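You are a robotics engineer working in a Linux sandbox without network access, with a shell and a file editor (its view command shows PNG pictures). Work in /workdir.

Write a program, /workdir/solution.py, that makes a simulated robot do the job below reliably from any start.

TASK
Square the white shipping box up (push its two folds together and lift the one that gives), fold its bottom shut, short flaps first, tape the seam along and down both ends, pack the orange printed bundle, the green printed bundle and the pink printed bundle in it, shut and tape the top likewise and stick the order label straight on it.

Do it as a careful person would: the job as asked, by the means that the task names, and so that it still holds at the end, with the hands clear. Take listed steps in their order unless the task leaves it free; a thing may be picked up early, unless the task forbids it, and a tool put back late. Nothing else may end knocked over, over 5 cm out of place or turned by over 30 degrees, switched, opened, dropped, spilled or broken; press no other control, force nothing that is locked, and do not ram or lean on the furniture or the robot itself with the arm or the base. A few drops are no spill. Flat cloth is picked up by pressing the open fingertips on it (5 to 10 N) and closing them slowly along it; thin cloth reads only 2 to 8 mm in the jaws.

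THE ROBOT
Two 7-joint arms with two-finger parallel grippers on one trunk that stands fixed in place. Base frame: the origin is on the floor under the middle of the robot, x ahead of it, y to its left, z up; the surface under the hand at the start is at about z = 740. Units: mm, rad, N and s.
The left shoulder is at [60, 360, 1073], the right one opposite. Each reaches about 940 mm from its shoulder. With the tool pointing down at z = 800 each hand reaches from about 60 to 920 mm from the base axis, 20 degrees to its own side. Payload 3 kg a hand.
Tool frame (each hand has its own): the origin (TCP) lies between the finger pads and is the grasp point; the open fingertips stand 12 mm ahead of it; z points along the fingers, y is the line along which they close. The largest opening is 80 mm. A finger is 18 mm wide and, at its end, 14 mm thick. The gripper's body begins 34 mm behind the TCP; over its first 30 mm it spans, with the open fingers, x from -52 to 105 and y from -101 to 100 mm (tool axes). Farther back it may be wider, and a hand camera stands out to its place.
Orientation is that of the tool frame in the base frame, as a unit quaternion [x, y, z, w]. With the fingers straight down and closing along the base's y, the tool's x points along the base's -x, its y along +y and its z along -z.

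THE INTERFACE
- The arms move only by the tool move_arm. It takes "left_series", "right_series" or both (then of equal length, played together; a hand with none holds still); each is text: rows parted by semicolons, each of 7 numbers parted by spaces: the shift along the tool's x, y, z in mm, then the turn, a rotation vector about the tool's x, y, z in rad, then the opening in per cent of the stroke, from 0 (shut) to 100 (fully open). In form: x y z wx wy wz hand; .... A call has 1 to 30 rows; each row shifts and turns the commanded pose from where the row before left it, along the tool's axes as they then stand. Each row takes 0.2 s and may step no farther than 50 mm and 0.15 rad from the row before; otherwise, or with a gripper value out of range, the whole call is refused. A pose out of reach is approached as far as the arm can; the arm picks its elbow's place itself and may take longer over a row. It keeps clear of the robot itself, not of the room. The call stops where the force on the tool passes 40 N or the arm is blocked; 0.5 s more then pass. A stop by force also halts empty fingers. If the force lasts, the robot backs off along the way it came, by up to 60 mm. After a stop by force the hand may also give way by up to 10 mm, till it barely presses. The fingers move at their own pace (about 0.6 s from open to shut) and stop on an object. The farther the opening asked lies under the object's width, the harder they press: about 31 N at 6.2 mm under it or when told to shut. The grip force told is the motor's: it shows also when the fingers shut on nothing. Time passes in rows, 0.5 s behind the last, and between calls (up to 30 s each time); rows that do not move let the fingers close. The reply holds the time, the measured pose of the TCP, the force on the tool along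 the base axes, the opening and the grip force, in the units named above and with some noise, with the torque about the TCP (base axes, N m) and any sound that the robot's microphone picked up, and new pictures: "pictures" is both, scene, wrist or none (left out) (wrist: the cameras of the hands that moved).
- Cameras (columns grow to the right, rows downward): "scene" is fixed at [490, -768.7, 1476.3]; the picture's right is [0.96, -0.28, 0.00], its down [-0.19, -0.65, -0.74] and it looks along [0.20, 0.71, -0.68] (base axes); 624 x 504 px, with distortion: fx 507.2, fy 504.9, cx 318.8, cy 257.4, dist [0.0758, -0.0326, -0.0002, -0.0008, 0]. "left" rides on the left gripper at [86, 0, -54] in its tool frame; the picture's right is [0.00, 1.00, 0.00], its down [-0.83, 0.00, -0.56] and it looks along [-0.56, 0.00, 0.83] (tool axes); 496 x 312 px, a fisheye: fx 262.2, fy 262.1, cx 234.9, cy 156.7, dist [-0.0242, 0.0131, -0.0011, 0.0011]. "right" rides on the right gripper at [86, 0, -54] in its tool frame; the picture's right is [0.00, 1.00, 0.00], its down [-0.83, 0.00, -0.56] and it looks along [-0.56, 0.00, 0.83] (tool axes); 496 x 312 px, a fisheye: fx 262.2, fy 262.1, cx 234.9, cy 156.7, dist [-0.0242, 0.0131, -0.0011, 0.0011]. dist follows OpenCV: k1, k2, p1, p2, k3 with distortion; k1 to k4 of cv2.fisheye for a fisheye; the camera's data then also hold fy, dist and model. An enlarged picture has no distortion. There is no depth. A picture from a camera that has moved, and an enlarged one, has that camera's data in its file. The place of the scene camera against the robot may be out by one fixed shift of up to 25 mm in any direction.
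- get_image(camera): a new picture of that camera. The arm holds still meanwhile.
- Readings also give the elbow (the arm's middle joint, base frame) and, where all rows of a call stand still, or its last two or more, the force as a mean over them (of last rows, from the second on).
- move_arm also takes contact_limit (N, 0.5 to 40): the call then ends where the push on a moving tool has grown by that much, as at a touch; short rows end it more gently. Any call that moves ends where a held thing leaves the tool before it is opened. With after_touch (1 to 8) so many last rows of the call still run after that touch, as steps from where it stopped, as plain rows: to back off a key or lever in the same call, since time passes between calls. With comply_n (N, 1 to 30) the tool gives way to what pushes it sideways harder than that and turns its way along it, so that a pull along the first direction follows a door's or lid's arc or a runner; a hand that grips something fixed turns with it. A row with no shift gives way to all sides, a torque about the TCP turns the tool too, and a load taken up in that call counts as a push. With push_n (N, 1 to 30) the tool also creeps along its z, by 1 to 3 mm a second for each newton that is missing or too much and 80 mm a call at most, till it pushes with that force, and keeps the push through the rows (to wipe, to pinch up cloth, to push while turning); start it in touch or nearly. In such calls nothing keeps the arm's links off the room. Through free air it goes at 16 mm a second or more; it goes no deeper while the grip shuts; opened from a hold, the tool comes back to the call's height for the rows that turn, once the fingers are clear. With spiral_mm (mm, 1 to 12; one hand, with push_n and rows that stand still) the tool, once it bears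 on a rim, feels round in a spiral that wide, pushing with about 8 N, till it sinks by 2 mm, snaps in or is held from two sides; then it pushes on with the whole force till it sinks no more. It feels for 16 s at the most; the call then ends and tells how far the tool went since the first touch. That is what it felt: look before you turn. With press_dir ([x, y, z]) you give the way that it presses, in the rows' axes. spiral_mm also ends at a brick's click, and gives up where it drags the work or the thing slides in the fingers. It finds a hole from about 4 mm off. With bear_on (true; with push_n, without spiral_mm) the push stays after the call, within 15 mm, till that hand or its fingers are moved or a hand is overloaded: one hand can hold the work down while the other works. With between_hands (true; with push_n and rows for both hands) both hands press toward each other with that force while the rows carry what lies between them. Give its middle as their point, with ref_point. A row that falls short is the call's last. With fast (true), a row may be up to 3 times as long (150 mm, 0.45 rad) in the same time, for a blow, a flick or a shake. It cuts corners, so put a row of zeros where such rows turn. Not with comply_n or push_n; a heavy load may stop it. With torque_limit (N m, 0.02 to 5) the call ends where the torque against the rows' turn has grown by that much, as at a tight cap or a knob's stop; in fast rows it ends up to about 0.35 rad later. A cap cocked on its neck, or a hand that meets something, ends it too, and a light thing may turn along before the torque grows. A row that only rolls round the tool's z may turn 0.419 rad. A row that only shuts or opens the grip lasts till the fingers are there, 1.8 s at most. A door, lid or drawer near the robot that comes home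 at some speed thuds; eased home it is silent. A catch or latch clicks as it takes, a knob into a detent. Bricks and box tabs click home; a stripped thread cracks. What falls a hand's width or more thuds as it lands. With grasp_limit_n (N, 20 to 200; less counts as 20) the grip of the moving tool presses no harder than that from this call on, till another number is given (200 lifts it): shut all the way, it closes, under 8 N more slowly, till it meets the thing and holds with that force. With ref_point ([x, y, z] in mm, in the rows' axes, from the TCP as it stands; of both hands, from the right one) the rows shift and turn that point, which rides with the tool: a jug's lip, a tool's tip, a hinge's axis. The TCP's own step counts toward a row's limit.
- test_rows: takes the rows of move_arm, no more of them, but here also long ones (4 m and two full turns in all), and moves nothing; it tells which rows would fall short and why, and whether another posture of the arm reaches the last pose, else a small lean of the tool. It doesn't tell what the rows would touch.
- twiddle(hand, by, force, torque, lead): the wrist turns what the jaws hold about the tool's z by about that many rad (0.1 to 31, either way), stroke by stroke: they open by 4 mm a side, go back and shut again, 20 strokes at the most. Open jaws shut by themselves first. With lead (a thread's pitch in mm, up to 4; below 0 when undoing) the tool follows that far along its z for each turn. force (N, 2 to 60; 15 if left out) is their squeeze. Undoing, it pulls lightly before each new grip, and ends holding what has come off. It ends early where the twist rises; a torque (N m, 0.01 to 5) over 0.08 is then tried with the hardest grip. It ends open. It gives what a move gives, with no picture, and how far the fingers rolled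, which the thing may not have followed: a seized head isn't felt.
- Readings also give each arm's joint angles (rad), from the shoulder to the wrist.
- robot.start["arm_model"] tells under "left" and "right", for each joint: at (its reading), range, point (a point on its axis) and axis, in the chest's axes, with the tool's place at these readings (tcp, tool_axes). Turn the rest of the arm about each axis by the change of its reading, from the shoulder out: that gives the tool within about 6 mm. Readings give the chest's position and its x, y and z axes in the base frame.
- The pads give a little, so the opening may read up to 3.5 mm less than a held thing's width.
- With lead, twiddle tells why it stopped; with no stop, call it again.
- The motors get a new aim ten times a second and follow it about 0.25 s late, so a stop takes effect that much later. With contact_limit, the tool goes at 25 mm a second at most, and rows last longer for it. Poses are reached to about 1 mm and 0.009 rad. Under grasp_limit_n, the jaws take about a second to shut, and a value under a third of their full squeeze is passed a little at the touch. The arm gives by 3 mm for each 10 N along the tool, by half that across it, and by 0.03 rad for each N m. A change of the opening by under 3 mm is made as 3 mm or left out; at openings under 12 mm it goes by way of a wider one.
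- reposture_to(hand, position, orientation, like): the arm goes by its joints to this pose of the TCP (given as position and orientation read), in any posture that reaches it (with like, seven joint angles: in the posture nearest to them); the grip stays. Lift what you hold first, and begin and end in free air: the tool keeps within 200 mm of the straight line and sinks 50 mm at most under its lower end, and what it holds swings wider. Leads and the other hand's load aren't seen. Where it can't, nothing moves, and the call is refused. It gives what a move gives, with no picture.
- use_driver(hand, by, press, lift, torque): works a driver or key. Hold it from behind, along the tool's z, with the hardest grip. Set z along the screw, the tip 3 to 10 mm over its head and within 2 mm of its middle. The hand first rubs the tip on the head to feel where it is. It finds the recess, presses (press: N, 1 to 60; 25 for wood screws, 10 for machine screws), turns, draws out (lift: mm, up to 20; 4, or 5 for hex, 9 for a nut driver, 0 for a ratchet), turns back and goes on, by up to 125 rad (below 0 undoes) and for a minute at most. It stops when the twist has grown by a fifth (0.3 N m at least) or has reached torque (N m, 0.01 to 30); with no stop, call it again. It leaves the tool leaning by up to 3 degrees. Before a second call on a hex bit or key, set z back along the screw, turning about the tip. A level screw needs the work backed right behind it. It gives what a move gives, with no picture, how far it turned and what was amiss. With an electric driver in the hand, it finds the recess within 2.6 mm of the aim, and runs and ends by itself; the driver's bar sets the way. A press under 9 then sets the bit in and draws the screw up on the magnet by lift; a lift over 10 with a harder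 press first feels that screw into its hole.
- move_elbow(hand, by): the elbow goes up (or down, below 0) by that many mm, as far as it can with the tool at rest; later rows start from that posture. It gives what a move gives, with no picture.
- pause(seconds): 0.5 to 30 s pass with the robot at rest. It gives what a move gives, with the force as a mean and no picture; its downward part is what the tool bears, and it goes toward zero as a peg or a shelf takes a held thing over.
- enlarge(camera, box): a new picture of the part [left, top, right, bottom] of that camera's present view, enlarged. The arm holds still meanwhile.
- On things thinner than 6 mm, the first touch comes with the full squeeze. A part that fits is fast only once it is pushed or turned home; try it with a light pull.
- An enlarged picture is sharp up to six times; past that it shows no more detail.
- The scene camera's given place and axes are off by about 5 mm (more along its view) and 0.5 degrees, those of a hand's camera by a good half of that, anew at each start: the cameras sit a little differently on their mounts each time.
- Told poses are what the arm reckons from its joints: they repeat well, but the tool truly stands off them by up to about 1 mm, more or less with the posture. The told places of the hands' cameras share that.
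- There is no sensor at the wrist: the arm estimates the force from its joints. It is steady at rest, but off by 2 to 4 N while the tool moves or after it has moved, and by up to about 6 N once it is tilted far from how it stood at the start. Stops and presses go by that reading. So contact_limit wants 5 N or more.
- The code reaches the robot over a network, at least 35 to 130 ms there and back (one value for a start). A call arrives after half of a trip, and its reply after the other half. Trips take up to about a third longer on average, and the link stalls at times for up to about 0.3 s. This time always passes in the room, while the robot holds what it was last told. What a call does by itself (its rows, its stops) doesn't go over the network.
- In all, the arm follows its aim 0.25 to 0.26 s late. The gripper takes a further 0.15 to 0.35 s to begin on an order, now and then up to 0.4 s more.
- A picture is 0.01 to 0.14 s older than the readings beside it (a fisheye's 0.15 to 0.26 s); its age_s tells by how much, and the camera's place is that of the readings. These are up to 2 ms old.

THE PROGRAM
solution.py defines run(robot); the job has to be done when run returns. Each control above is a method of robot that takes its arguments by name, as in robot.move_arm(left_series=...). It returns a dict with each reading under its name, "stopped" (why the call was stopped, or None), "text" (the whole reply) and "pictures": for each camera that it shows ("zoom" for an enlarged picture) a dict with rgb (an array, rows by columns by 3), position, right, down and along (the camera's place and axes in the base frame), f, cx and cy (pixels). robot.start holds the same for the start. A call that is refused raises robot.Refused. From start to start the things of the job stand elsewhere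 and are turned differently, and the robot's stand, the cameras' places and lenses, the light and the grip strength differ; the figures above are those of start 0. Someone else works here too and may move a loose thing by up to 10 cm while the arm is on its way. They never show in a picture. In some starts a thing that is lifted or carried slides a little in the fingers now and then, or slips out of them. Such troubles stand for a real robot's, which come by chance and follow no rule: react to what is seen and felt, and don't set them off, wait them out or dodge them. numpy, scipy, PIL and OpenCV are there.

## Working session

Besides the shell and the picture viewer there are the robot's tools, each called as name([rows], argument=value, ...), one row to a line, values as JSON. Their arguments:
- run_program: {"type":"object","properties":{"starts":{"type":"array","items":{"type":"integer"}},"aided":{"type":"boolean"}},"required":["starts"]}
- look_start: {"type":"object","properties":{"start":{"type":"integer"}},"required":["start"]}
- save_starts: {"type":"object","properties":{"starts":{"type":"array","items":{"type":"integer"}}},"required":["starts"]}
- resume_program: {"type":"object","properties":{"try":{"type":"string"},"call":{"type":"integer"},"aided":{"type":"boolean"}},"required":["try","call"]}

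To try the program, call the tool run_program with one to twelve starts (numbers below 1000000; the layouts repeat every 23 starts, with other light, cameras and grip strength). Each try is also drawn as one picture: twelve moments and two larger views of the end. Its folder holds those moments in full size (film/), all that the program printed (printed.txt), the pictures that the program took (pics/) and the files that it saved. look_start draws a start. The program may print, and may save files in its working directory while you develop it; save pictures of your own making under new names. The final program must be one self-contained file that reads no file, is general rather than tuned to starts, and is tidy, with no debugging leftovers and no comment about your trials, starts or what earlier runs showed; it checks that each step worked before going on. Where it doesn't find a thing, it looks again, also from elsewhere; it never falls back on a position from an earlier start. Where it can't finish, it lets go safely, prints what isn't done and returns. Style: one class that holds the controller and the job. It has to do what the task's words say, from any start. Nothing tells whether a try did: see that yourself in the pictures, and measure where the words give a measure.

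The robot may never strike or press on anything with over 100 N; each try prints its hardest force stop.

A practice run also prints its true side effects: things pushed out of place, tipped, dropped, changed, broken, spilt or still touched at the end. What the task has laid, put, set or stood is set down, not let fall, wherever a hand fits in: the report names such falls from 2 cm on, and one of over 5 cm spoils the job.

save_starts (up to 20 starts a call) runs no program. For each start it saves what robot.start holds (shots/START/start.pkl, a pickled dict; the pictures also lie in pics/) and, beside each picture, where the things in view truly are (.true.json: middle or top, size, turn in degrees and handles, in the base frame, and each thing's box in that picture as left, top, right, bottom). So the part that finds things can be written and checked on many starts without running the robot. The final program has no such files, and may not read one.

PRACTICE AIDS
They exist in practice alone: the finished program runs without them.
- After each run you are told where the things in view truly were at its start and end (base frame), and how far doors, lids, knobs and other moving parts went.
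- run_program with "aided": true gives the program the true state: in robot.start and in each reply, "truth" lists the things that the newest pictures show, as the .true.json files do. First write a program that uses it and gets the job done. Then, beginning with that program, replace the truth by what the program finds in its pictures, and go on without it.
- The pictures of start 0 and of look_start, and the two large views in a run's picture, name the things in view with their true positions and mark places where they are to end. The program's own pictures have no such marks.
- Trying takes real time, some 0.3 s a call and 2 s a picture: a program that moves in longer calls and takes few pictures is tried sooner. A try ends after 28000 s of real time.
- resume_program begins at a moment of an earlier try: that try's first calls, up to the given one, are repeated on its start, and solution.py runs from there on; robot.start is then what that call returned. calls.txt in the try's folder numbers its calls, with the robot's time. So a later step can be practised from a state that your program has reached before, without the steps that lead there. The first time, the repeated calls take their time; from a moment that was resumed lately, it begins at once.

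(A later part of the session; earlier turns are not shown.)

```bash
cd /workdir && sed -n 1,420p solution.py
```

```text
"""Erect, tape, pack, seal and label a shipping box with two arms.

Lengths are in mm and angles in degrees. A spot is (x, y, yaw) on the table; its
axes are u (along the thing) and n (to the left of u). A hand's pose is (place of
the TCP, rotation matrix), and a waypoint is a pose with the opening in per cent.
"""
from contextlib import suppress
from functools import partial
from itertools import product

import cv2
import numpy as np
from scipy.spatial.transform import Rotation

X, Y, Z = np.eye(3)
HANDS = ('left', 'right')
SIDE = {'left': 1, 'right': -1}
# The table's height, and how far in from its edge it is free.
TABLE, TABLE_DEEP = 740.0, 350.0
SHOULDER = {'left': np.array([60.0, 360.0, 1073.0]), 'right': np.array([60.0, -360.0, 1073.0])}
WRIST, REACH, APART = 210.0, 790.0, 270.0

# The hand in its own axes, and its bulky parts as (middle, half length in x, half length in y).
TIP, FINGER_HALF, FINGER_THICK = 12.0, 9.0, 14.0
HAND_PARTS = [([0.0, 0.0, -34.0], 32.0, 101.0), ([0.0, 0.0, -90.0], 32.0, 101.0), ([60.0, 0.0, -60.0], 45.0, 25.0)]

# The box: lengths between its creases, and outer half sizes.
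LONG, WIDE, DEEP, FLAP, CARD = 270.0, 160.0, 91.0, 80.0, 3.4
HALF_LONG, HALF_WIDE = 138.5, 83.4
# Heights of the short and the long flaps' creases, upside down and upright.
CREASES = {'bottom': (909.0, 912.0), 'top': (830.0, 832.5)}
FLOOR = 748.0
CARD_COLOUR = np.array([1.06, 1.0, 0.91])

# A bundle's length, the distance between its end caps, and its width and height as it lies flat or on its side.
BUNDLE_LONG, CAPS_APART, SECTIONS = 245.0, 228.0, [(42.0, 28.0), (28.0, 42.0)]
COLOURS = ('orange', 'green', 'pink')
# Ways to take a bundle: the hand's pitch and roll, and how far from the middle.
GRASPS = [(10.0, roll, off_centre) for roll in (0.0, -6.0, 6.0, -12.0, 12.0) for off_centre in (45.0, 65.0)]
# Ways to slide a bundle under the fingertips: where along it they press, and which way they go.
DRAGS = [(0.0, heading) for heading in range(0, 360, 45)] + [(100.0, 0), (-100.0, 180)]

# The tape gun as it lies, from the middle of its handle.
GUN_HEIGHT, GUN_HANDLE, GUN_SWING = 769.0, 22.0, 289.0
GUN_GRIP, GUN_LEAN = np.array([65.0, 0.0, 1.0]), 5.0
GUN_HUB = np.array([131.0, 26.0, 793.0])
ROLLER, ROLLER_RADIUS = np.array([235.0, -33.0, 0.0]), 12.0
TAPE_END, END_LEAN = 42.0, 80.0

LABEL, FEEDER = np.array([114.0, 76.0]), np.array([122.0, 118.0])
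LABEL_HEIGHT, FEEDER_BEHIND, LABEL_ASIDE = 815.0, 25.0, 38.0

# What each thing covers of the table, as discs (along, aside, radius); the label's includes its feeder.
FOOTPRINTS = {
    'gun': [(along, 0.0, 13.0) for along in range(-55, 70, 15)] + [(131.0, 26.0, 57.0), (235.0, -33.0, 25.0)],
    'hand on gun': [(along, aside, 0.0) for along in (20.0, 59.0, 98.0) for aside in np.linspace(-101.0, 101.0, 9)]
                   + [(-20.0, 0.0, 25.0)],
    'label': [(along, aside, 0.0) for along in range(-36, 90, 20) for aside in (-59.0, 59.0)]
             + [(-57.0, aside, 0.0) for aside in (-38.0, 0.0, 38.0)],
    'box': [(along, aside, 20.0) for along in range(-120, 121, 30) for aside in range(-140, 141, 35)],
    **{colour: [(along, 0.0, 22.0) for along in range(-105, 106, 21)] for colour in COLOURS},
}

# Joint angles that the arms keep near to in each kind of work.
POSTURES = {
    'home': {'left': [-0.06, -0.25, -0.06, 2.2, 0.0, 1.2, -0.12],
             'right': [0.06, -0.25, 0.06, 2.2, 0.0, 1.2, 0.12]},
    'tip': {'left': [-0.18, -0.11, 0.09, 2.36, 1.59, 1.22, -0.17],
            'right': [0.17, -0.11, -0.3, 2.35, 1.54, 1.22, -0.17]},
    'turn': {'left': [0.09, 0.6, -0.06, 1.4, 1.25, 1.7, -2.04],
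             'right': [0.14, 0.0, -0.3, 2.3, 1.45, 1.3, -2.26]},
    'label': {'right': [1.8, 1.0, -1.3, 2.1, 0.9, 0.3, 1.8]},
}


def unit(vector):
    return np.asarray(vector, float) / np.linalg.norm(vector)


def turn(axis, angle):
    return Rotation.from_rotvec(unit(axis) * np.radians(angle)).as_matrix()


def cos(angle):
    return np.cos(np.radians(angle))


def sin(angle):
    return np.sin(np.radians(angle))


def frame(z, x):
    """The rotation whose z axis is z and whose x axis is nearest to x."""
    z = unit(z)
    x = unit(x - z * (x @ z))
    return np.column_stack([x, np.cross(z, x), z])


def axes(spot, height=0.0):
    """A spot's middle at some height, and its axes u and n."""
    x, y, yaw = spot[:3]
    return np.array([x, y, height]), turn(Z, yaw) @ X, turn(Z, yaw) @ Y


def downward(camera, lean=0.0, toward=None):
    """Fingers down with the camera on the given side, the wrist leaning toward a side."""
    return turn(np.cross(Z, camera if toward is None else toward), lean) @ frame(-Z, camera)


def resting(point, normal, rotation, opening=0.0):
    """The waypoint at which the fingertips just touch a face around a point."""
    across = FINGER_THICK + 0.4 * opening
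    lift = FINGER_HALF * abs(rotation[:, 0] @ normal) + across * abs(rotation[:, 1] @ normal)
    return point + lift * normal - TIP * rotation[:, 2], rotation, opening


def shifted(waypoint, shift):
    return (waypoint[0] + shift, *waypoint[1:])


def raised(waypoint, height):
    return shifted(waypoint, max(0.0, height - waypoint[0][2]) * Z)


def bearing(vector):
    return np.degrees(np.arctan2(vector[1], vector[0]))


def stretch(hand, waypoint):
    """How far the wrist is from the shoulder."""
    return np.linalg.norm(waypoint[0] - WRIST * waypoint[1][:, 2] - SHOULDER[hand])


def clearance(spot, half_long, half_wide, things):
    """How far a rectangle on the table stays from things, given by their names and spots."""
    discs = np.vstack([np.array(FOOTPRINTS[name]) @ turn(Z, where[2]).T + [*(where[:2] - spot[:2]), 0.0]
                       for name, where in things.items()]) @ turn(Z, spot[2])
    beyond = np.abs(discs[:, :2]) - [half_long, half_wide]
    return np.min(np.linalg.norm(np.maximum(beyond, 0.0), axis=1) + np.minimum(beyond.max(1), 0.0) - discs[:, 2])


def hand_clearance(waypoint, things):
    """How far the gripper's body and its camera stay from tall things, with the fingers about down."""
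    place, rotation = waypoint[:2]
    return min(clearance([*(place + rotation @ middle)[:2], bearing(rotation[:, 0])],
                         half_x, half_y * np.hypot(*rotation[:2, 1]), things) for middle, half_x, half_y in HAND_PARTS)


def reaching(hand, place, rotation):
    """A pose, leaned about its fingertips toward the shoulder as far as the arm needs to get there."""
    tip = place + TIP * rotation[:, 2]
    for lean in range(25):
        leaned = turn(np.cross(Z, SHOULDER[hand] - tip), lean) @ rotation
        if stretch(hand, (tip - TIP * leaned[:, 2], leaned)) < REACH + 6.0:
            break
    return tip - TIP * leaned[:, 2], leaned


def last_joint(hand, waypoint):
    """About where the last joint stands with the fingers down; it runs from -209 to 119."""
    angle = bearing(-waypoint[1][:, 0]) - bearing(waypoint[0] - SHOULDER[hand])
    return (SIDE[hand] * angle + 225.0) % 360.0 - 225.0


# ---------------------------------------------------------------- finding things
# A model is a list of features (tone, points, inward) in a thing's own axes. With
# inward given, the tone steps up across the points; with None, it is high at them.


def view(picture):
    """A camera's axes, as rows."""
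    return np.array([picture['right'], picture['down'], picture['along']])


def project(picture, points):
    """The columns and rows at which a hand's fisheye sees points."""
    x, y, z = np.moveaxis(np.float32(points - picture['position']) @ np.float32(view(picture)).T, -1, 0)
    radius = np.hypot(x, y) + np.float32(1e-6)
    angle = np.arctan2(radius, z)
    scale = angle * np.polyval(np.float32([*picture['dist'][3::-1], 1.0]), angle * angle) / radius
    return picture['f'] * x * scale + picture['cx'], picture['fy'] * y * scale + picture['cy']


def tones(rgb):
    """Maps of a picture's brightness and colours, scaled so that 1 is a clear difference."""
    red, green, blue = np.log(cv2.GaussianBlur(rgb.astype(np.float32), (0, 0), 0.6) + 8.0).transpose(2, 0, 1)
    hues = {'tape': np.minimum(red - green, green - blue),
            'orange': np.minimum(red - green, green - blue) - 0.12,
            'green': green - np.maximum(red, blue),
            'pink': np.minimum(red - green, 3.0 * (blue - green) + 0.1),
            'red': red - green - np.abs(green - blue)}
    return {'light': red / 0.25, 'warm': (red - blue) / 0.2,
            'plain': cv2.erode(np.minimum(0.35 - np.ptp([red, green, blue], axis=0), 0.0), np.ones((3, 3))) / 0.1,
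            'rim': cv2.morphologyEx(red - blue, cv2.MORPH_TOPHAT, np.ones((7, 7))) / 0.09 - 0.45,
            **{hue: np.maximum(level - 0.1, 0.0) / 0.2 for hue, level in hues.items()}}


def white_balance(rgb):
    """The gains that give the brightest things in view, which are of white card, its slightly warm colour."""
    pixels = rgb[rgb.max(2) < 250].astype(float)
    brightness = pixels.sum(1)
    gains = CARD_COLOUR / (np.median(pixels[brightness >= np.percentile(brightness, 88)], 0) + 8.0)
    return gains / gains[1]


def sample(picture, tone, points, spread=0):
    """A tone at points (rows, columns, 3), its peaks widened by spread pixels; NaN out of view."""
    maps = picture['tones']
    if spread and (tone, spread) not in maps:
        widened = cv2.dilate(maps[tone], np.ones((2 * spread - 1,) * 2))
        maps[tone, spread] = cv2.GaussianBlur(widened, (0, 0), spread / 2)
    columns, rows = project(picture, points)
    return cv2.remap(maps[tone, spread] if spread else maps[tone], columns.astype(np.float32), rows.astype(np.float32),
                     cv2.INTER_LINEAR, borderMode=cv2.BORDER_CONSTANT, borderValue=np.nan)


def match(pictures, model, poses, width):
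    """How well a model fits, from 0 to 1, at each pose (x, y, yaw, rise), to within width."""
    def placed(points):
        cosine, sine = cos(poses[:, 2:3]), sin(poses[:, 2:3])
        return np.stack([poses[:, :1] + cosine * points[:, 0] - sine * points[:, 1],
                         poses[:, 1:2] + sine * points[:, 0] + cosine * points[:, 1], poses[:, 3:4] + points[:, 2]], -1)

    total = seen = 0.0
    for tone, points, inward in model:
        spots = [placed(points)] if inward is None else [placed(points + side * width * inward) for side in (1, -1)]
        for picture in pictures:
            if inward is None:
                level = sample(picture, tone, spots[0], max(1, round(width)))
            else:
                level = sample(picture, tone, spots[0]) - sample(picture, tone, spots[1])
            total, seen = total + np.nansum(np.tanh(level), 1), seen + np.isfinite(level).sum(1)
    return total / np.maximum(seen, sum(len(points) for _, points, _ in model))


def fit(pictures, build, guess, spans, step=8.0):
    """Search the poses (x, y, yaw, rise, shape) within spans of a guess; return the best and its match."""
    size = max(np.hypot(*points[:, :2].T).max() for _, points, _ in build(guess[4]))
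    scale = np.array([1.0, 1.0, 70.0 / size, 1.0, 0.5])

    def grid(centre, counts, pace):
        lines = [value + pace * unit_step * np.arange(-count, count + 1)
                 for value, count, unit_step in zip(centre, counts, scale)]
        return np.stack(np.meshgrid(*lines), -1).reshape(-1, 5)

    def scores(poses, width):
        result = np.zeros(len(poses))
        for shape in np.unique(poses[:, 4]):
            same = np.flatnonzero(poses[:, 4] == shape)
            for part in np.array_split(same, len(same) // 2000 + 1):
                result[part] = match(pictures, build(shape), poses[part].astype(np.float32), width)
        return result

    poses = grid(guess, np.round(np.array(spans) / scale / step).astype(int), step)
    rough, found = scores(poses, 0.9 * step), []
    for _ in range(4):
        pose = poses[np.argmax(rough)]
        rough[np.abs((poses - pose) / scale).max(1) < 2.1 * step] = -1.0
        for pace, width in (step / 2, 0.7 * step), (step / 4, 0.4 * step), (step / 8, step / 4), (step / 20, step / 4):
            for _ in range(6):
                near = grid(pose, np.sign(spans).astype(int), pace)
                before, pose = pose, near[np.argmax(scores(near, width))]
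                if np.allclose(before, pose):
                    break
        found.append((pose, scores(pose[None], 0.4 * step)[0]))
    return max(found, key=lambda each: each[1])


def edge(tone, start, end, inward=None, count=10):
    return tone, np.linspace(start, end, 2 * count + 1)[1::2], None if inward is None else unit(inward)


def sides(tone, half_long, half_wide, height, count, middle=(0.0, 0.0)):
    """The two edges along x of a level rectangle."""
    middles = {side: np.array([*middle, height]) + side * half_wide * Y for side in (-1, 1)}
    return [edge(tone, at - half_long * X, at + half_long * X, -side * Y, count) for side, at in middles.items()]


def ends(tone, half_long, half_wide, height, count, middle=(0.0, 0.0)):
    """The two edges along y of a level rectangle."""
    middles = {end: np.array([*middle, height]) + end * half_long * X for end in (-1, 1)}
    return [edge(tone, at - half_wide * Y, at + half_wide * Y, -end * X, count) for end, at in middles.items()]


def outline(tone, half_long, half_wide, height, count, middle=(0.0, 0.0)):
    return (sides(tone, half_long, half_wide, height, count, middle)
            + ends(tone, half_long, half_wide, height, count, middle))


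def pads_model(opening):
    """The dark pads against the grey fingers, for a hand that points down with its camera behind."""
    features, corners = [], np.array([[-8.0, 9.3, -11.5], [-8.0, 9.3, 4.0], [10.0, 9.3, 4.0]]) + opening / 2 * Y
    for side in -1, 1:
        tip, heel, far = corners * [1, side, 1]
        features += [edge('light', tip, heel, side * Y, 6), edge('light', heel, far, side * Y + Z, 6),
                     edge('light', tip, tip - 7.0 * side * Y, -Z, 4)]
    return features


def flat_model(_):
    return outline('light', (LONG + WIDE) / 2, FLAP + DEEP / 2, TABLE + 10.0, 14)


def sleeve_model(corner):
    """The top wall of the sleeve as it lies, and the end wall that leans away from the left hand."""
    slope, half = cos(corner) * X + sin(corner) * Z, (FLAP + DEEP / 2) * Y
    foot = (TABLE + 2 * CARD) * Z - (LONG + WIDE * cos(corner)) / 2 * X
    return (outline('light', LONG / 2, half[1], foot[2] + WIDE * slope[2], 12, (WIDE / 2 * slope[0], 0.0))
            + [edge('light', foot + side * half, foot + side * half + WIDE * slope, -side * Y, 6) for side in (-1, 1)]
            + [edge('light', foot - half, foot + half, slope, 8)])


def rims(height, corner, short):
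    """The brown cut edges of flaps that stand upright."""
    across = (WIDE + CARD) / 2 * np.array([cos(corner), sin(corner), 0.0])
    pairs = [(side * across, 131.0 * X) for side in (-1, 1)]
    if short:
        pairs += [(end * 136.0 * X, 0.94 * across) for end in (-1, 1)]
    return [edge('rim', height * Z + middle - half, height * Z + middle + half, count=14) for middle, half in pairs]


def upturned_model(corner):
    return rims(CREASES['bottom'][1] + FLAP, corner, True)


def half_shut_model(_):
    """Upside down, with the short flaps folded in."""
    flaps = [ends('light', FLAP / 2, 50.0, CREASES['bottom'][0], 7, (end * (LONG - FLAP) / 2, 0.0)) for end in (-1, 1)]
    return rims(CREASES['bottom'][1] + FLAP, 90.0, False) + flaps[0] + flaps[1]


def upright_model(_):
    return rims(CREASES['top'][1] + FLAP, 90.0, True)


def long_flaps_model(end, angle):
    """The long flaps at the top or the bottom, bent outward by an angle."""
    features = []
    for side in -1, 1:
        out, crease = sin(angle) * side * Y + cos(angle) * Z, side * (WIDE + CARD) / 2 * Y + CREASES[end][1] * Z
        rim = crease + FLAP * out
        for middle, inward in (crease, out), (rim, -out):
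            features.append(edge('light', middle - 125.0 * X, middle + 125.0 * X, inward))
        for along in -133.0, 133.0:
            features.append(edge('light', crease + along * X, rim + along * X, -along * X, 7))
    return features


def shut_model(height):
    """The white top on either side of the tape."""
    return (sides('light', 130.0, HALF_WIDE - 1.0, height, 12)
            + ends('light', 136.0, 22.0, height, 6, (0.0, -56.0)) + ends('light', 136.0, 22.0, height, 6, (0.0, 56.0)))


def held_shut_model(height):
    """The shut top and the right wall's ends, but not the corner that the left hand hides."""
    far, near = (np.array([end * 136.0, 0.0, height]) for end in (1, -1))
    corners = {end: np.array([end * 137.0, 1.0 - HALF_WIDE, height]) for end in (-1, 1)}
    return (sides('light', 130.0, HALF_WIDE - 1.0, height, 12)
            + [edge('light', far - 78.0 * Y, far + 78.0 * Y, -X, 16),
               edge('light', near - 78.0 * Y, near - 34.0 * Y, X, 6)]
            + [edge('light', corner - 10.0 * Z, corner - 80.0 * Z, -end * X, 7) for end, corner in corners.items()])


def bands(width, height):
    """The two tan bands round a bundle."""
    return [feature for end in (-1, 1) for feature in ends('warm', 6.0, width / 2, height, 4, (end * 89.5, 0.0))]


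def packed_model(colour, width, height, _):
    """A bundle's coloured end caps."""
    caps = [outline(colour, 8.6, width / 2, height, 3, (end * CAPS_APART / 2, 0.0)) for end in (-1, 1)]
    return caps[0] + caps[1]


def bundle_model(colour, _):
    width, height = SECTIONS[0][0], TABLE + SECTIONS[0][1]
    return packed_model(colour, width, height, _) + sides('light', 100.0, width / 2, height, 3)


def overturned_model(width, height, _):
    """A bundle with a plain face up: it has the bands but no caps."""
    return (bands(width, height) + outline('light', BUNDLE_LONG / 2, width / 2, height, 5)
            + [edge('plain', [end * 115.0, -9.0, height], [end * 115.0, 9.0, height], count=7) for end in (-1, 1)])


def held_model(colour, width, thickness, middle, pitch):
    """A bundle about the point where it is held, its far end tipped down by pitch."""
    top = thickness / 2
    features = (packed_model(colour, width, top, None) + bands(width, top)
                + sides('light', 40.0, width / 2, top, 6, (40.0, 0.0)))
    return [(tone, (points + middle) @ turn(Y, pitch).T, turn(Y, pitch) @ inward) for tone, points, inward in features]


def gun_model(_):
    """The red handle and the red hub of the roll."""
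    around = np.array([turn(Z, angle) @ X for angle in range(0, 360, 18)])
    return sides('red', 55.0, 11.5, 774.0, 10, (5.0, 0.0)) + [('red', GUN_HUB + 35.5 * around, -around)]


def overturned_gun_model(_):
    """The handle, and what the side plate leaves to be seen of the hub and the roll."""
    hub, around = GUN_HUB * [1, -1, 1], np.array([turn(Z, angle) @ X for angle in range(222, 320, 12)])
    return (sides('red', 48.0, 11.5, 774.0, 8, (-3.0, 0.0))
            + [('red', hub + 38.0 * around, -around), ('tape', hub + 57.0 * around, -around),
               edge('red', hub - 19.5 * Y - 25.0 * X, hub - 19.5 * Y + 25.0 * X, -Y, 6)])


def label_model(_):
    return outline('light', LABEL[0] / 2, LABEL[1] / 2, LABEL_HEIGHT, 8)


def stuck_label_model(_):
    """The label's edges where it lies over the tape."""
    corners = {end: np.array([*(LABEL / 2 * [end, 1]), CREASES['top'][1] + CARD / 2]) for end in (-1, 1)}
    return ([edge('tape', corners[-1], corners[1], Y, 7)]
            + [edge('tape', corner - 12.0 * Y, corner, end * X, 6) for end, corner in corners.items()])


def table_model(_):
```

```bash
cd /workdir && sed -n 420,840p solution.py
```

```text
def table_model(_):
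    return [edge('warm', [0.0, -600.0, TABLE], [0.0, 600.0, TABLE], -X, 80)]


def tape_model(height):
    return [edge('tape', [-130.0, aside, height], [130.0, aside, height], count=13) for aside in (-12.0, 12.0)]


# The states of the box: model, its shape and the shape's span, least match, and the hands' height for a look.
STATES = {
    'flat': (flat_model, 0.0, 0.0, 0.6, 1030.0),
    'sleeve': (sleeve_model, 60.0, 40.0, 0.45, 1100.0),
    'upturned': (upturned_model, 90.0, 20.0, 0.33, 1170.0),
    'half shut': (half_shut_model, 0.0, 0.0, 0.55, 1170.0),
    'bottom ajar': (partial(long_flaps_model, 'bottom'), -50.0, 20.0, 0.4, 1170.0),
    'bottom shut': (shut_model, CREASES['bottom'][1] + CARD / 2, 0.0, 0.6, 1100.0),
    'upright': (upright_model, 0.0, 0.0, 0.33, 1090.0),
    'spread': (partial(long_flaps_model, 'top'), 78.0, 12.0, 0.55, 1090.0),
    'top ajar': (partial(long_flaps_model, 'top'), -35.0, 25.0, 0.35, 1090.0),
    'top shut': (shut_model, CREASES['top'][1] + CARD / 2, 0.0, 0.65, 1020.0),
}
# The things on the table: model and least match for each way to lie, and the middle and spans of where they may be.
OVERTURNED = [(partial(overturned_model, width, TABLE + height), 0.55) for width, height in SECTIONS]
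THINGS = {
    'gun': ([(gun_model, 0.68), (overturned_gun_model, 0.68)], (700.0, -350.0, 0.0), (230.0, 300.0, 80.0)),
    'label': ([(label_model, 0.5)], (800.0, -520.0, 0.0), (220.0, 220.0, 45.0)),
    **{colour: ([(partial(bundle_model, colour), 0.38), *OVERTURNED], (770.0, 230.0, 0.0), (230.0, 470.0, 90.0))
       for colour in COLOURS},
}


class Packer:
    """Drives the robot through the job. A step that cannot be done raises RuntimeError."""

    def __init__(self, robot):
        self.robot = robot
        self.reading = dict(robot.start)
        self.aim = {hand: self.pose(hand) for hand in HANDS}
        self.opening = {hand: 100.0 for hand in HANDS}
        self.heard = ''
        self.mounts = {hand: np.zeros(3) for hand in HANDS}
        self.gains = {hand: np.ones(3) for hand in HANDS}
        self.pictures = []
        self.things = {}
        self.overturned = {}
        self.gun_place = None
        self.table_edge = None
        self.box = None
        self.corner = None
        self.state = 'flat'
        self.held = None
        self.put_down = None

    # ------------------------------------------------------------ controller

    def pose(self, hand):
        return (np.array(self.reading[hand + '_position'], float),
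                Rotation.from_quat(self.reading[hand + '_orientation']).as_matrix())

    def force(self, hand):
        return np.array(self.reading[hand + '_contact_force'], float)

    def torque(self, hand):
        return np.array(self.reading[hand + '_ft_torque'], float)

    def width(self, hand):
        return self.reading[hand + '_width']

    def holds(self, hand, thickness):
        return abs(self.width(hand) - thickness) < 4.5

    def section(self, hand):
        """The width and height of the bundle in a hand, or None if it holds none."""
        return next((section for section in SECTIONS if self.holds(hand, section[0])), None)

    def hears(self, sound):
        """Tell whether a sound has come since it was last asked for."""
        came, self.heard = sound in self.heard, self.heard.replace(sound, '')
        return came

    def note(self, reply):
        self.reading.update(reply)
        self.heard += str(reply.get('heard') or '')
        return reply

    def move(self, left=None, right=None, step=45.0, swing=8.0, settle=0, may_stop=False, **options):
        """Play waypoints with one hand or both in step; tell whether they got to the end.

        A waypoint may be short or hold None for what stays as it is. No row goes
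        farther than step or turns more than swing; settle rows stand still at the end.
        """
        ways = {hand: way if isinstance(way, list) else [way]
                for hand, way in zip(HANDS, (left, right)) if way is not None}
        tracks = {hand: [(*self.aim[hand], self.opening[hand])] for hand in ways}
        for index in range(max(map(len, ways.values()))):
            legs, count = {}, 1
            for hand, way in ways.items():
                start, given = tracks[hand][-1], (*way[min(index, len(way) - 1)], None, None)
                place, rotation, opening = (old if new is None else new for old, new in zip(start, given))
                place, rotation = reaching(hand, np.asarray(place, float), rotation)
                shift = place - start[0]
                spin = Rotation.from_matrix(start[1].T @ rotation).as_rotvec()
                legs[hand] = start, shift, spin, opening
                rows = max(np.linalg.norm(shift) / step, np.degrees(np.linalg.norm(spin)) / swing)
                count = max(count, int(np.ceil(rows)))
            for hand, (start, shift, spin, opening) in legs.items():
                tracks[hand] += [(start[0] + shift * part,
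                                  start[1] @ Rotation.from_rotvec(spin * part).as_matrix(), opening)
                                 for part in np.arange(1, count + 1) / count]
        for track in tracks.values():
            track += [track[-1]] * settle
        total = len(track)
        for first in range(0, total - 1, 30):
            parts = {hand: track[first:first + 31] for hand, track in tracks.items()}
            series = {hand + '_series': self.rows(part) for hand, part in parts.items()}
            reply = self.note(self.robot.move_arm(**series, **options))
            for hand, part in parts.items():
                self.aim[hand], self.opening[hand] = part[-1][:2], part[-1][2]
            why = reply['stopped'] or ('a pose is out of reach' if 'out of reach' in reply['text'] else None)
            if why:
                self.aim.update({hand: self.pose(hand) for hand in (HANDS if reply['stopped'] else ways)})
                if not may_stop:
                    raise RuntimeError(why)
                return False
        return True

    @staticmethod
    def rows(track):
        return '; '.join(
            '%.3f %.3f %.3f %.6f %.6f %.6f %.1f' % (
                *(before.T @ (place - origin)), *Rotation.from_matrix(before.T @ rotation).as_rotvec(), opening)
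            for (origin, before, _), (place, rotation, opening) in zip(track, track[1:]))

    def both(self, waypoint, stages, **options):
        """Move both hands through waypoint(hand, *stage) for each stage."""
        return self.move(*([waypoint(hand, *stage) for stage in stages] for hand in HANDS), **options)

    def grip(self, opening, *hands):
        self.move(**{hand: (None, None, opening) for hand in hands}, settle=4, may_stop=True)

    def rise(self, height, *hands, **options):
        """Take hands straight up to at least this height."""
        self.move(**{hand: raised(self.aim[hand], height) for hand in hands or HANDS}, **options)

    def press(self, hand, depth, force):
        """Go down by up to depth; where the fingertips meet something, stay pressing on it with about this force."""
        deepest = shifted(self.aim[hand], -depth * Z)
        if not self.move(**{hand: deepest}, step=4.0, settle=1, contact_limit=force, may_stop=True):
            self.move(**{hand: shifted(self.pose(hand), -0.35 * force * Z)}, settle=2)

    def drag(self, name, hand, press, shift):
        """Slide a thing over the table under the shut fingertips."""
        self.travel(960.0, **{hand: press})
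        self.move(**{hand: shifted(press, 25.0 * Z)}, step=15.0, settle=1, contact_limit=10)
        self.press(hand, 30.0, 7.0)
        self.move(**{hand: shifted(self.aim[hand], shift)}, step=8.0, settle=1, may_stop=True)
        self.rise(960.0, hand, step=20.0)
        self.things[name] = self.things[name] + shift

    def travel(self, height, left=None, right=None, **options):
        """Bring hands over their waypoints at this height or more; they swivel well apart, each the way it can."""
        goals = {hand: raised(goal, height) for hand, goal in zip(HANDS, (left, right)) if goal is not None}
        starts = {hand: raised(self.aim[hand], height) if hand in goals else self.aim[hand] for hand in HANDS}
        joints = {hand: (last_joint(hand, starts[hand]), last_joint(hand, goal)) for hand, goal in goals.items()}
        ways = {hand: [starts[hand]] for hand in goals}
        if max(abs(first - last) for first, last in joints.values()) > 25.0:
            for part in 0.0, 0.5, 1.0:
                places = {hand: start[0] + part * (goals.get(hand, start)[0] - start[0])
                          for hand, start in starts.items()}
                gap = places['left'] - places['right']
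                lack = max(0.0, np.sqrt(max(0.0, APART ** 2 - gap[0] ** 2)) - gap[1]) / len(goals)
                for hand, goal in goals.items():
                    heading = bearing(places[hand] - SHOULDER[hand]) + SIDE[hand] * np.mean(joints[hand])
                    rotation = {0.0: starts[hand][1], 0.5: downward(turn(Z, heading) @ -X), 1.0: goal[1]}[part]
                    ways[hand].append((places[hand] + SIDE[hand] * lack * Y, rotation))
        self.move(**{hand: way + [goals[hand]] for hand, way in ways.items()}, **options)
        self.true_up(*goals)

    def true_up(self, *hands):
        """In free air, take out what the reckoned aim has drifted from the pose that the arm tells."""
        for hand in hands:
            (place, rotation), (aimed_place, aimed) = self.pose(hand), self.aim[hand]
            error = Rotation.from_matrix(aimed.T @ rotation).as_rotvec()
            if np.linalg.norm(place - aimed_place) > 1.5 or np.linalg.norm(error) > 0.012:
                self.aim[hand] = place, aimed @ Rotation.from_rotvec(0.6 * error).as_matrix()

    def wait(self, seconds):
        self.note(self.robot.pause(seconds=seconds))

    def repose(self, hand, waypoint, posture):
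        """Go to a waypoint by the joints. The arm's search for a way can miss; it is asked again, also from home."""
        place, rotation = reaching(hand, *waypoint[:2])
        for attempt in range(8):
            if attempt == 3 and posture != 'home':
                self.go_home(hand)
            with suppress(self.robot.Refused):
                self.note(self.robot.reposture_to(hand=hand, position=place.tolist(), like=POSTURES[posture][hand],
                                                  orientation=Rotation.from_matrix(rotation).as_quat().tolist()))
                self.aim[hand] = self.pose(hand)
                return
        raise RuntimeError('the %s arm finds no way into its posture' % hand)

    def go_home(self, *hands):
        hands = hands or HANDS
        self.rise(1100.0, *hands, may_stop=True)
        for hand in hands:
            self.repose(hand, (np.array([520.0, 300.0 * SIDE[hand], 1130.0]), downward(-X)), 'home')

    def hover(self, centre, side, apart, height):
        """Hold both hands above a thing, their cameras looking in from two sides."""
        self.travel(height, *((centre + SIDE[hand] * apart * side, downward(SIDE[hand] * side)) for hand in HANDS),
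                    settle=1, may_stop=True)

    # ------------------------------------------------------------ looking

    def look(self, *hands):
        """Take new pictures with these hands."""
        self.pictures = []
        for hand in hands or HANDS:
            picture = self.note(self.robot.get_image(camera=hand))['pictures'][hand]
            place = picture['position'] + self.mounts[hand] @ view(picture)
            self.pictures.append({**picture, 'position': place, 'tones': tones(picture['rgb'] * self.gains[hand])})

    def find(self, model, spot, spans, step=8.0, shape=(0.0, 0.0)):
        """Fit a model to the last pictures; return its spot, its shape and how well it matches."""
        pose, quality = fit(self.pictures, model, [*spot, 0.0, shape[0]], [*spans, 0.0, shape[1]], step)
        return pose[:3], pose[4], quality

    def calibrate(self, hand):
        """Find how the camera sits on its mount from where it sees the open fingers."""
        self.look(hand)
        place, rotation = self.pose(hand)
        guess = [*place[:2], bearing(-rotation[:, 0]), place[2], self.width(hand)]
        pose, quality = fit(self.pictures, pads_model, guess, [10.0, 10.0, 0.0, 10.0, 0.0], 2.0)
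        if quality > 0.7:
            self.mounts[hand] += view(self.pictures[0]) @ (place - pose[[0, 1, 3]])

    def locate(self, name, guess, spans):
        """Note where a thing lies if the last pictures show it near a guess; tell whether they do."""
        for way, (model, least) in enumerate(THINGS[name][0]):
            spot, _, quality = self.find(model, guess, spans)
            if name in COLOURS and quality < 0.8:
                # One end of a bundle can be taken for the other.
                spot, _, quality = max((self.find(model, spot + end * CAPS_APART * axes(spot)[1], (32.0, 32.0, 16.0))
                                        for end in (-1, 0, 1)), key=lambda found: found[2])
            if quality >= least:
                self.things[name], self.overturned[name] = spot, way > 0
                return True
        return False

    def search(self, names, *hands):
        """Look over the table from one place after another until these things are found; return those that are not."""
        for ahead, aside, height in (520.0, 300.0, 1130.0), (680.0, 240.0, 1090.0), (600.0, 450.0, 1060.0):
            if names:
                lookouts = {hand: ([ahead, SIDE[hand] * aside, height], downward(-X)) for hand in hands}
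                self.travel(height, **lookouts, settle=1, may_stop=True)
                self.look(*hands)
                names = [name for name in names if not self.locate(name, *THINGS[name][1:])]
        return names

    def survey(self):
        """Find the table's edge and everything on the table."""
        for hand in HANDS:
            self.calibrate(hand)
        self.go_home()
        self.look()
        self.gains = {hand: white_balance(picture['rgb']) for hand, picture in zip(HANDS, self.pictures)}
        missing = self.search(list(THINGS), *HANDS)
        if missing:
            raise RuntimeError('not found: ' + ', '.join(missing))
        self.table_edge = self.find(table_model, (550.0, 0.0, 0.0), (90.0, 0.0, 0.0))[0][0]
        self.box = self.find(flat_model, (720.0, 0.0, -90.0), (130.0, 220.0, 28.0), 12.0)[0]
        self.look_at_box('flat')

    def look_at(self, name, height):
        """Find a thing on the table anew from right above it, following it if it has been moved."""
        hands = HANDS if name in COLOURS else ['right']
        for _ in range(4):
            guess = self.things[name]
            hand = max(hands, key=lambda each: SIDE[each] * guess[1])
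            lookout = axes(guess)[0] - 50.0 * (name != 'gun') * X, downward(-X)
            self.travel(height, **{hand: lookout}, settle=1, may_stop=True)
            self.look(hand)
            found = self.locate(name, guess, (136.0, 136.0, THINGS[name][2][2]))
            if found and np.linalg.norm((self.things[name] - guess)[:2]) < 40.0:
                return
            self.go_home(hand)
            for hand in hands:
                if not found:
                    found = not self.search([name], hand)
                    self.go_home(hand)
            if not found:
                break
        raise RuntimeError('not found: ' + name)

    def look_at_box(self, *states):
        """Find the box from above, and which of these states it is in."""
        height, wider = max(STATES[state][4] for state in states), 0.0
        for _ in range(4):
            centre, u, n = axes(self.box)
            side, apart = (-u, 160.0) if self.box[2] < -55.0 else (n, 85.0)
            self.hover(centre, side, apart + 20.0 * wider, min(1190.0, height + 40.0 * wider))
            self.look()
            found = []
            for state in states:
                model, *shape, least, _ = STATES[state]
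                spans = np.array([110.0, 110.0, 16.0]) + wider * np.array([30.0, 30.0, 12.0])
                spot, corner, quality = self.find(model, self.box, spans, 10.0, shape)
                if quality >= least:
                    found.append((quality, state, spot, corner))
            if not found:
                wider += 1.0
                continue
            _, self.state, self.box, self.corner = max(found, key=lambda each: each[0])
            if np.linalg.norm(self.box[:2] - centre[:2]) < 50.0:
                return
        raise RuntimeError('the box is not seen as ' + ' or '.join(states))

    def watch_box(self, hand):
        """Look at the box from the side with a free hand, and follow it if it has been moved."""
        centre, _, n = axes(self.box, 1130.0)
        lookout = centre + 215.0 * SIDE[hand] * n, downward(SIDE[hand] * n, 12.0)
        self.travel(1130.0, **{hand: lookout}, settle=1, may_stop=True)
        self.look(hand)
        spot, _, quality = self.find(STATES[self.state][0], self.box, (110.0, 110.0, 16.0), 10.0, (self.corner, 0.0))
        if quality > 0.5 and np.linalg.norm((spot - self.box)[:2]) > 6.0:
            self.box = spot

    def sees_box(self, state, otherwise):
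        self.look_at_box(state, otherwise)
        return self.state == state

    def sees_open_sleeve(self):
        return self.sees_box('sleeve', 'flat') and self.corner > 60.0

    def look_at_held_flaps(self, end):
        """See that the long flaps lie shut under the left hand, and where the box now stands."""
        centre, u, n = axes(self.box, CREASES[end][1] + 190.0)
        self.move(right=(centre + 55.0 * u - 85.0 * n, downward(-n)), settle=1)
        self.look('right')
        height = CREASES[end][1] + CARD / 2
        spot, _, quality = self.find(held_shut_model, self.box, (25.0, 25.0, 8.0), 6.0, (height, 0.0))
        if quality < 0.45:
            raise RuntimeError('the long flaps are not shut')
        self.box = spot

    def sees_gun_below(self):
        """From just over the handle, see that the gun still lies where it was found."""
        self.look('right')
        spot, _, quality = self.find(gun_model, self.things['gun'], (24.0, 24.0, 8.0), 4.0)
        return quality > 0.45 and np.all(np.abs(spot - self.things['gun']) < [9.0, 7.0, 4.0])

    def sees_gun_back(self):
        self.look_at('gun', 1030.0)
        return not self.overturned['gun'] and np.all(np.abs(self.things['gun'] - self.gun_place) < [12.0, 12.0, 6.0])

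    def sees_label_on_feeder(self):
        self.look('right')
        quality = self.find(label_model, self.things['label'], (12.0, 12.0, 6.0), 6.0)[2]
        return quality > 0.6

    def label_on_box(self):
        """How well the last pictures show the label over the tape, and how far it is turned against the box."""
        centre, _, n = axes(self.box)
        guess = (*(centre - LABEL_ASIDE * n)[:2], self.box[2])
        spot, _, quality = self.find(stuck_label_model, guess, (40.0, 16.0, 12.0), 4.0)
        return quality, abs(spot[2] - self.box[2])

    def sees_label_straight(self):
        self.go_home()
        self.look_at_box('top shut')
        quality, askew = self.label_on_box()
        return quality > 0.45 and askew < 5.0

    def sees_tape(self, end):
        quality = self.find(tape_model, self.box, (0.0, 12.0, 4.0), 4.0, (CREASES[end][1] + CARD / 2, 0.0))[2]
        return quality > 0.75

    def faces_in_box(self):
        """The colours of the end caps that the last pictures show in the box, and 'plain' for an overturned bundle."""
        centre, u, n = axes(self.box, FLOOR + 35.0)
        along, aside = np.r_[-132:-98, 98:132], np.r_[-84:84]
        points = centre + along[:, None, None] * u + aside[:, None] * n
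        faces = {colour for colour, picture in product(COLOURS, self.pictures)
                 if np.sum(sample(picture, colour, points) > 0.6) > 450}
        for (width, height), layers in (SECTIONS[0], 1), (SECTIONS[0], 2), (SECTIONS[1], 1):
            model = partial(overturned_model, width, FLOOR + layers * height)
            if self.find(model, self.box, (30.0, 60.0, 12.0), 6.0)[2] > 0.5:
                faces.add('plain')
        return faces

    def sees_in_box(self, faces):
        self.look_at_box('spread')
        return bool(faces & self.faces_in_box())

    def sees_bundles_covered(self):
        return not self.sees_in_box(set(COLOURS))

    def look_at_held_bundle(self, hand, colour):
        """Let the other hand see how the bundle sits in the fingers, and where the box stands under it."""
        self.watch_box(HANDS[hand == 'left'])
        if not self.section(hand):
            raise RuntimeError('the %s bundle has slipped' % colour)
        (place, rotation), picture = self.pose(hand), self.pictures[0]
        middle, lying = self.held[0] @ self.held[1], rotation @ self.held[1]
        seen = {**picture, 'position': (picture['position'] - place) @ lying,
                **{axis: picture[axis] @ lying for axis in ('right', 'down', 'along')}}
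        model = partial(held_model, colour, *self.section(hand), middle)
        (along, *_, pitch), quality = fit([seen], model, (0.0, 0.0, 0.0, 0.0, 10.0), (36.0, 0.0, 0.0, 0.0, 24.0), 6.0)
        if quality < 0.18:
            raise RuntimeError('the %s bundle is not seen in the hand' % colour)
        self.held = self.held[1] @ (turn(Y, pitch) @ middle + along * X), self.held[1] @ turn(Y, pitch)

    # ------------------------------------------------------------ squaring up

    def place_for_flat(self):
        def merit(spot):
            way = [self.box + (spot - self.box) * part for part in np.linspace(0.1, 1.0, 10)]
            room = min(clearance(spot, 215.0, 70.0, self.things), 55.0)
            tightest = min(10.0, *(clearance(on, 215.0, 126.0, self.things) for on in way))
            return room + 3 * tightest - abs(spot[1] - 20.0) / 10
```

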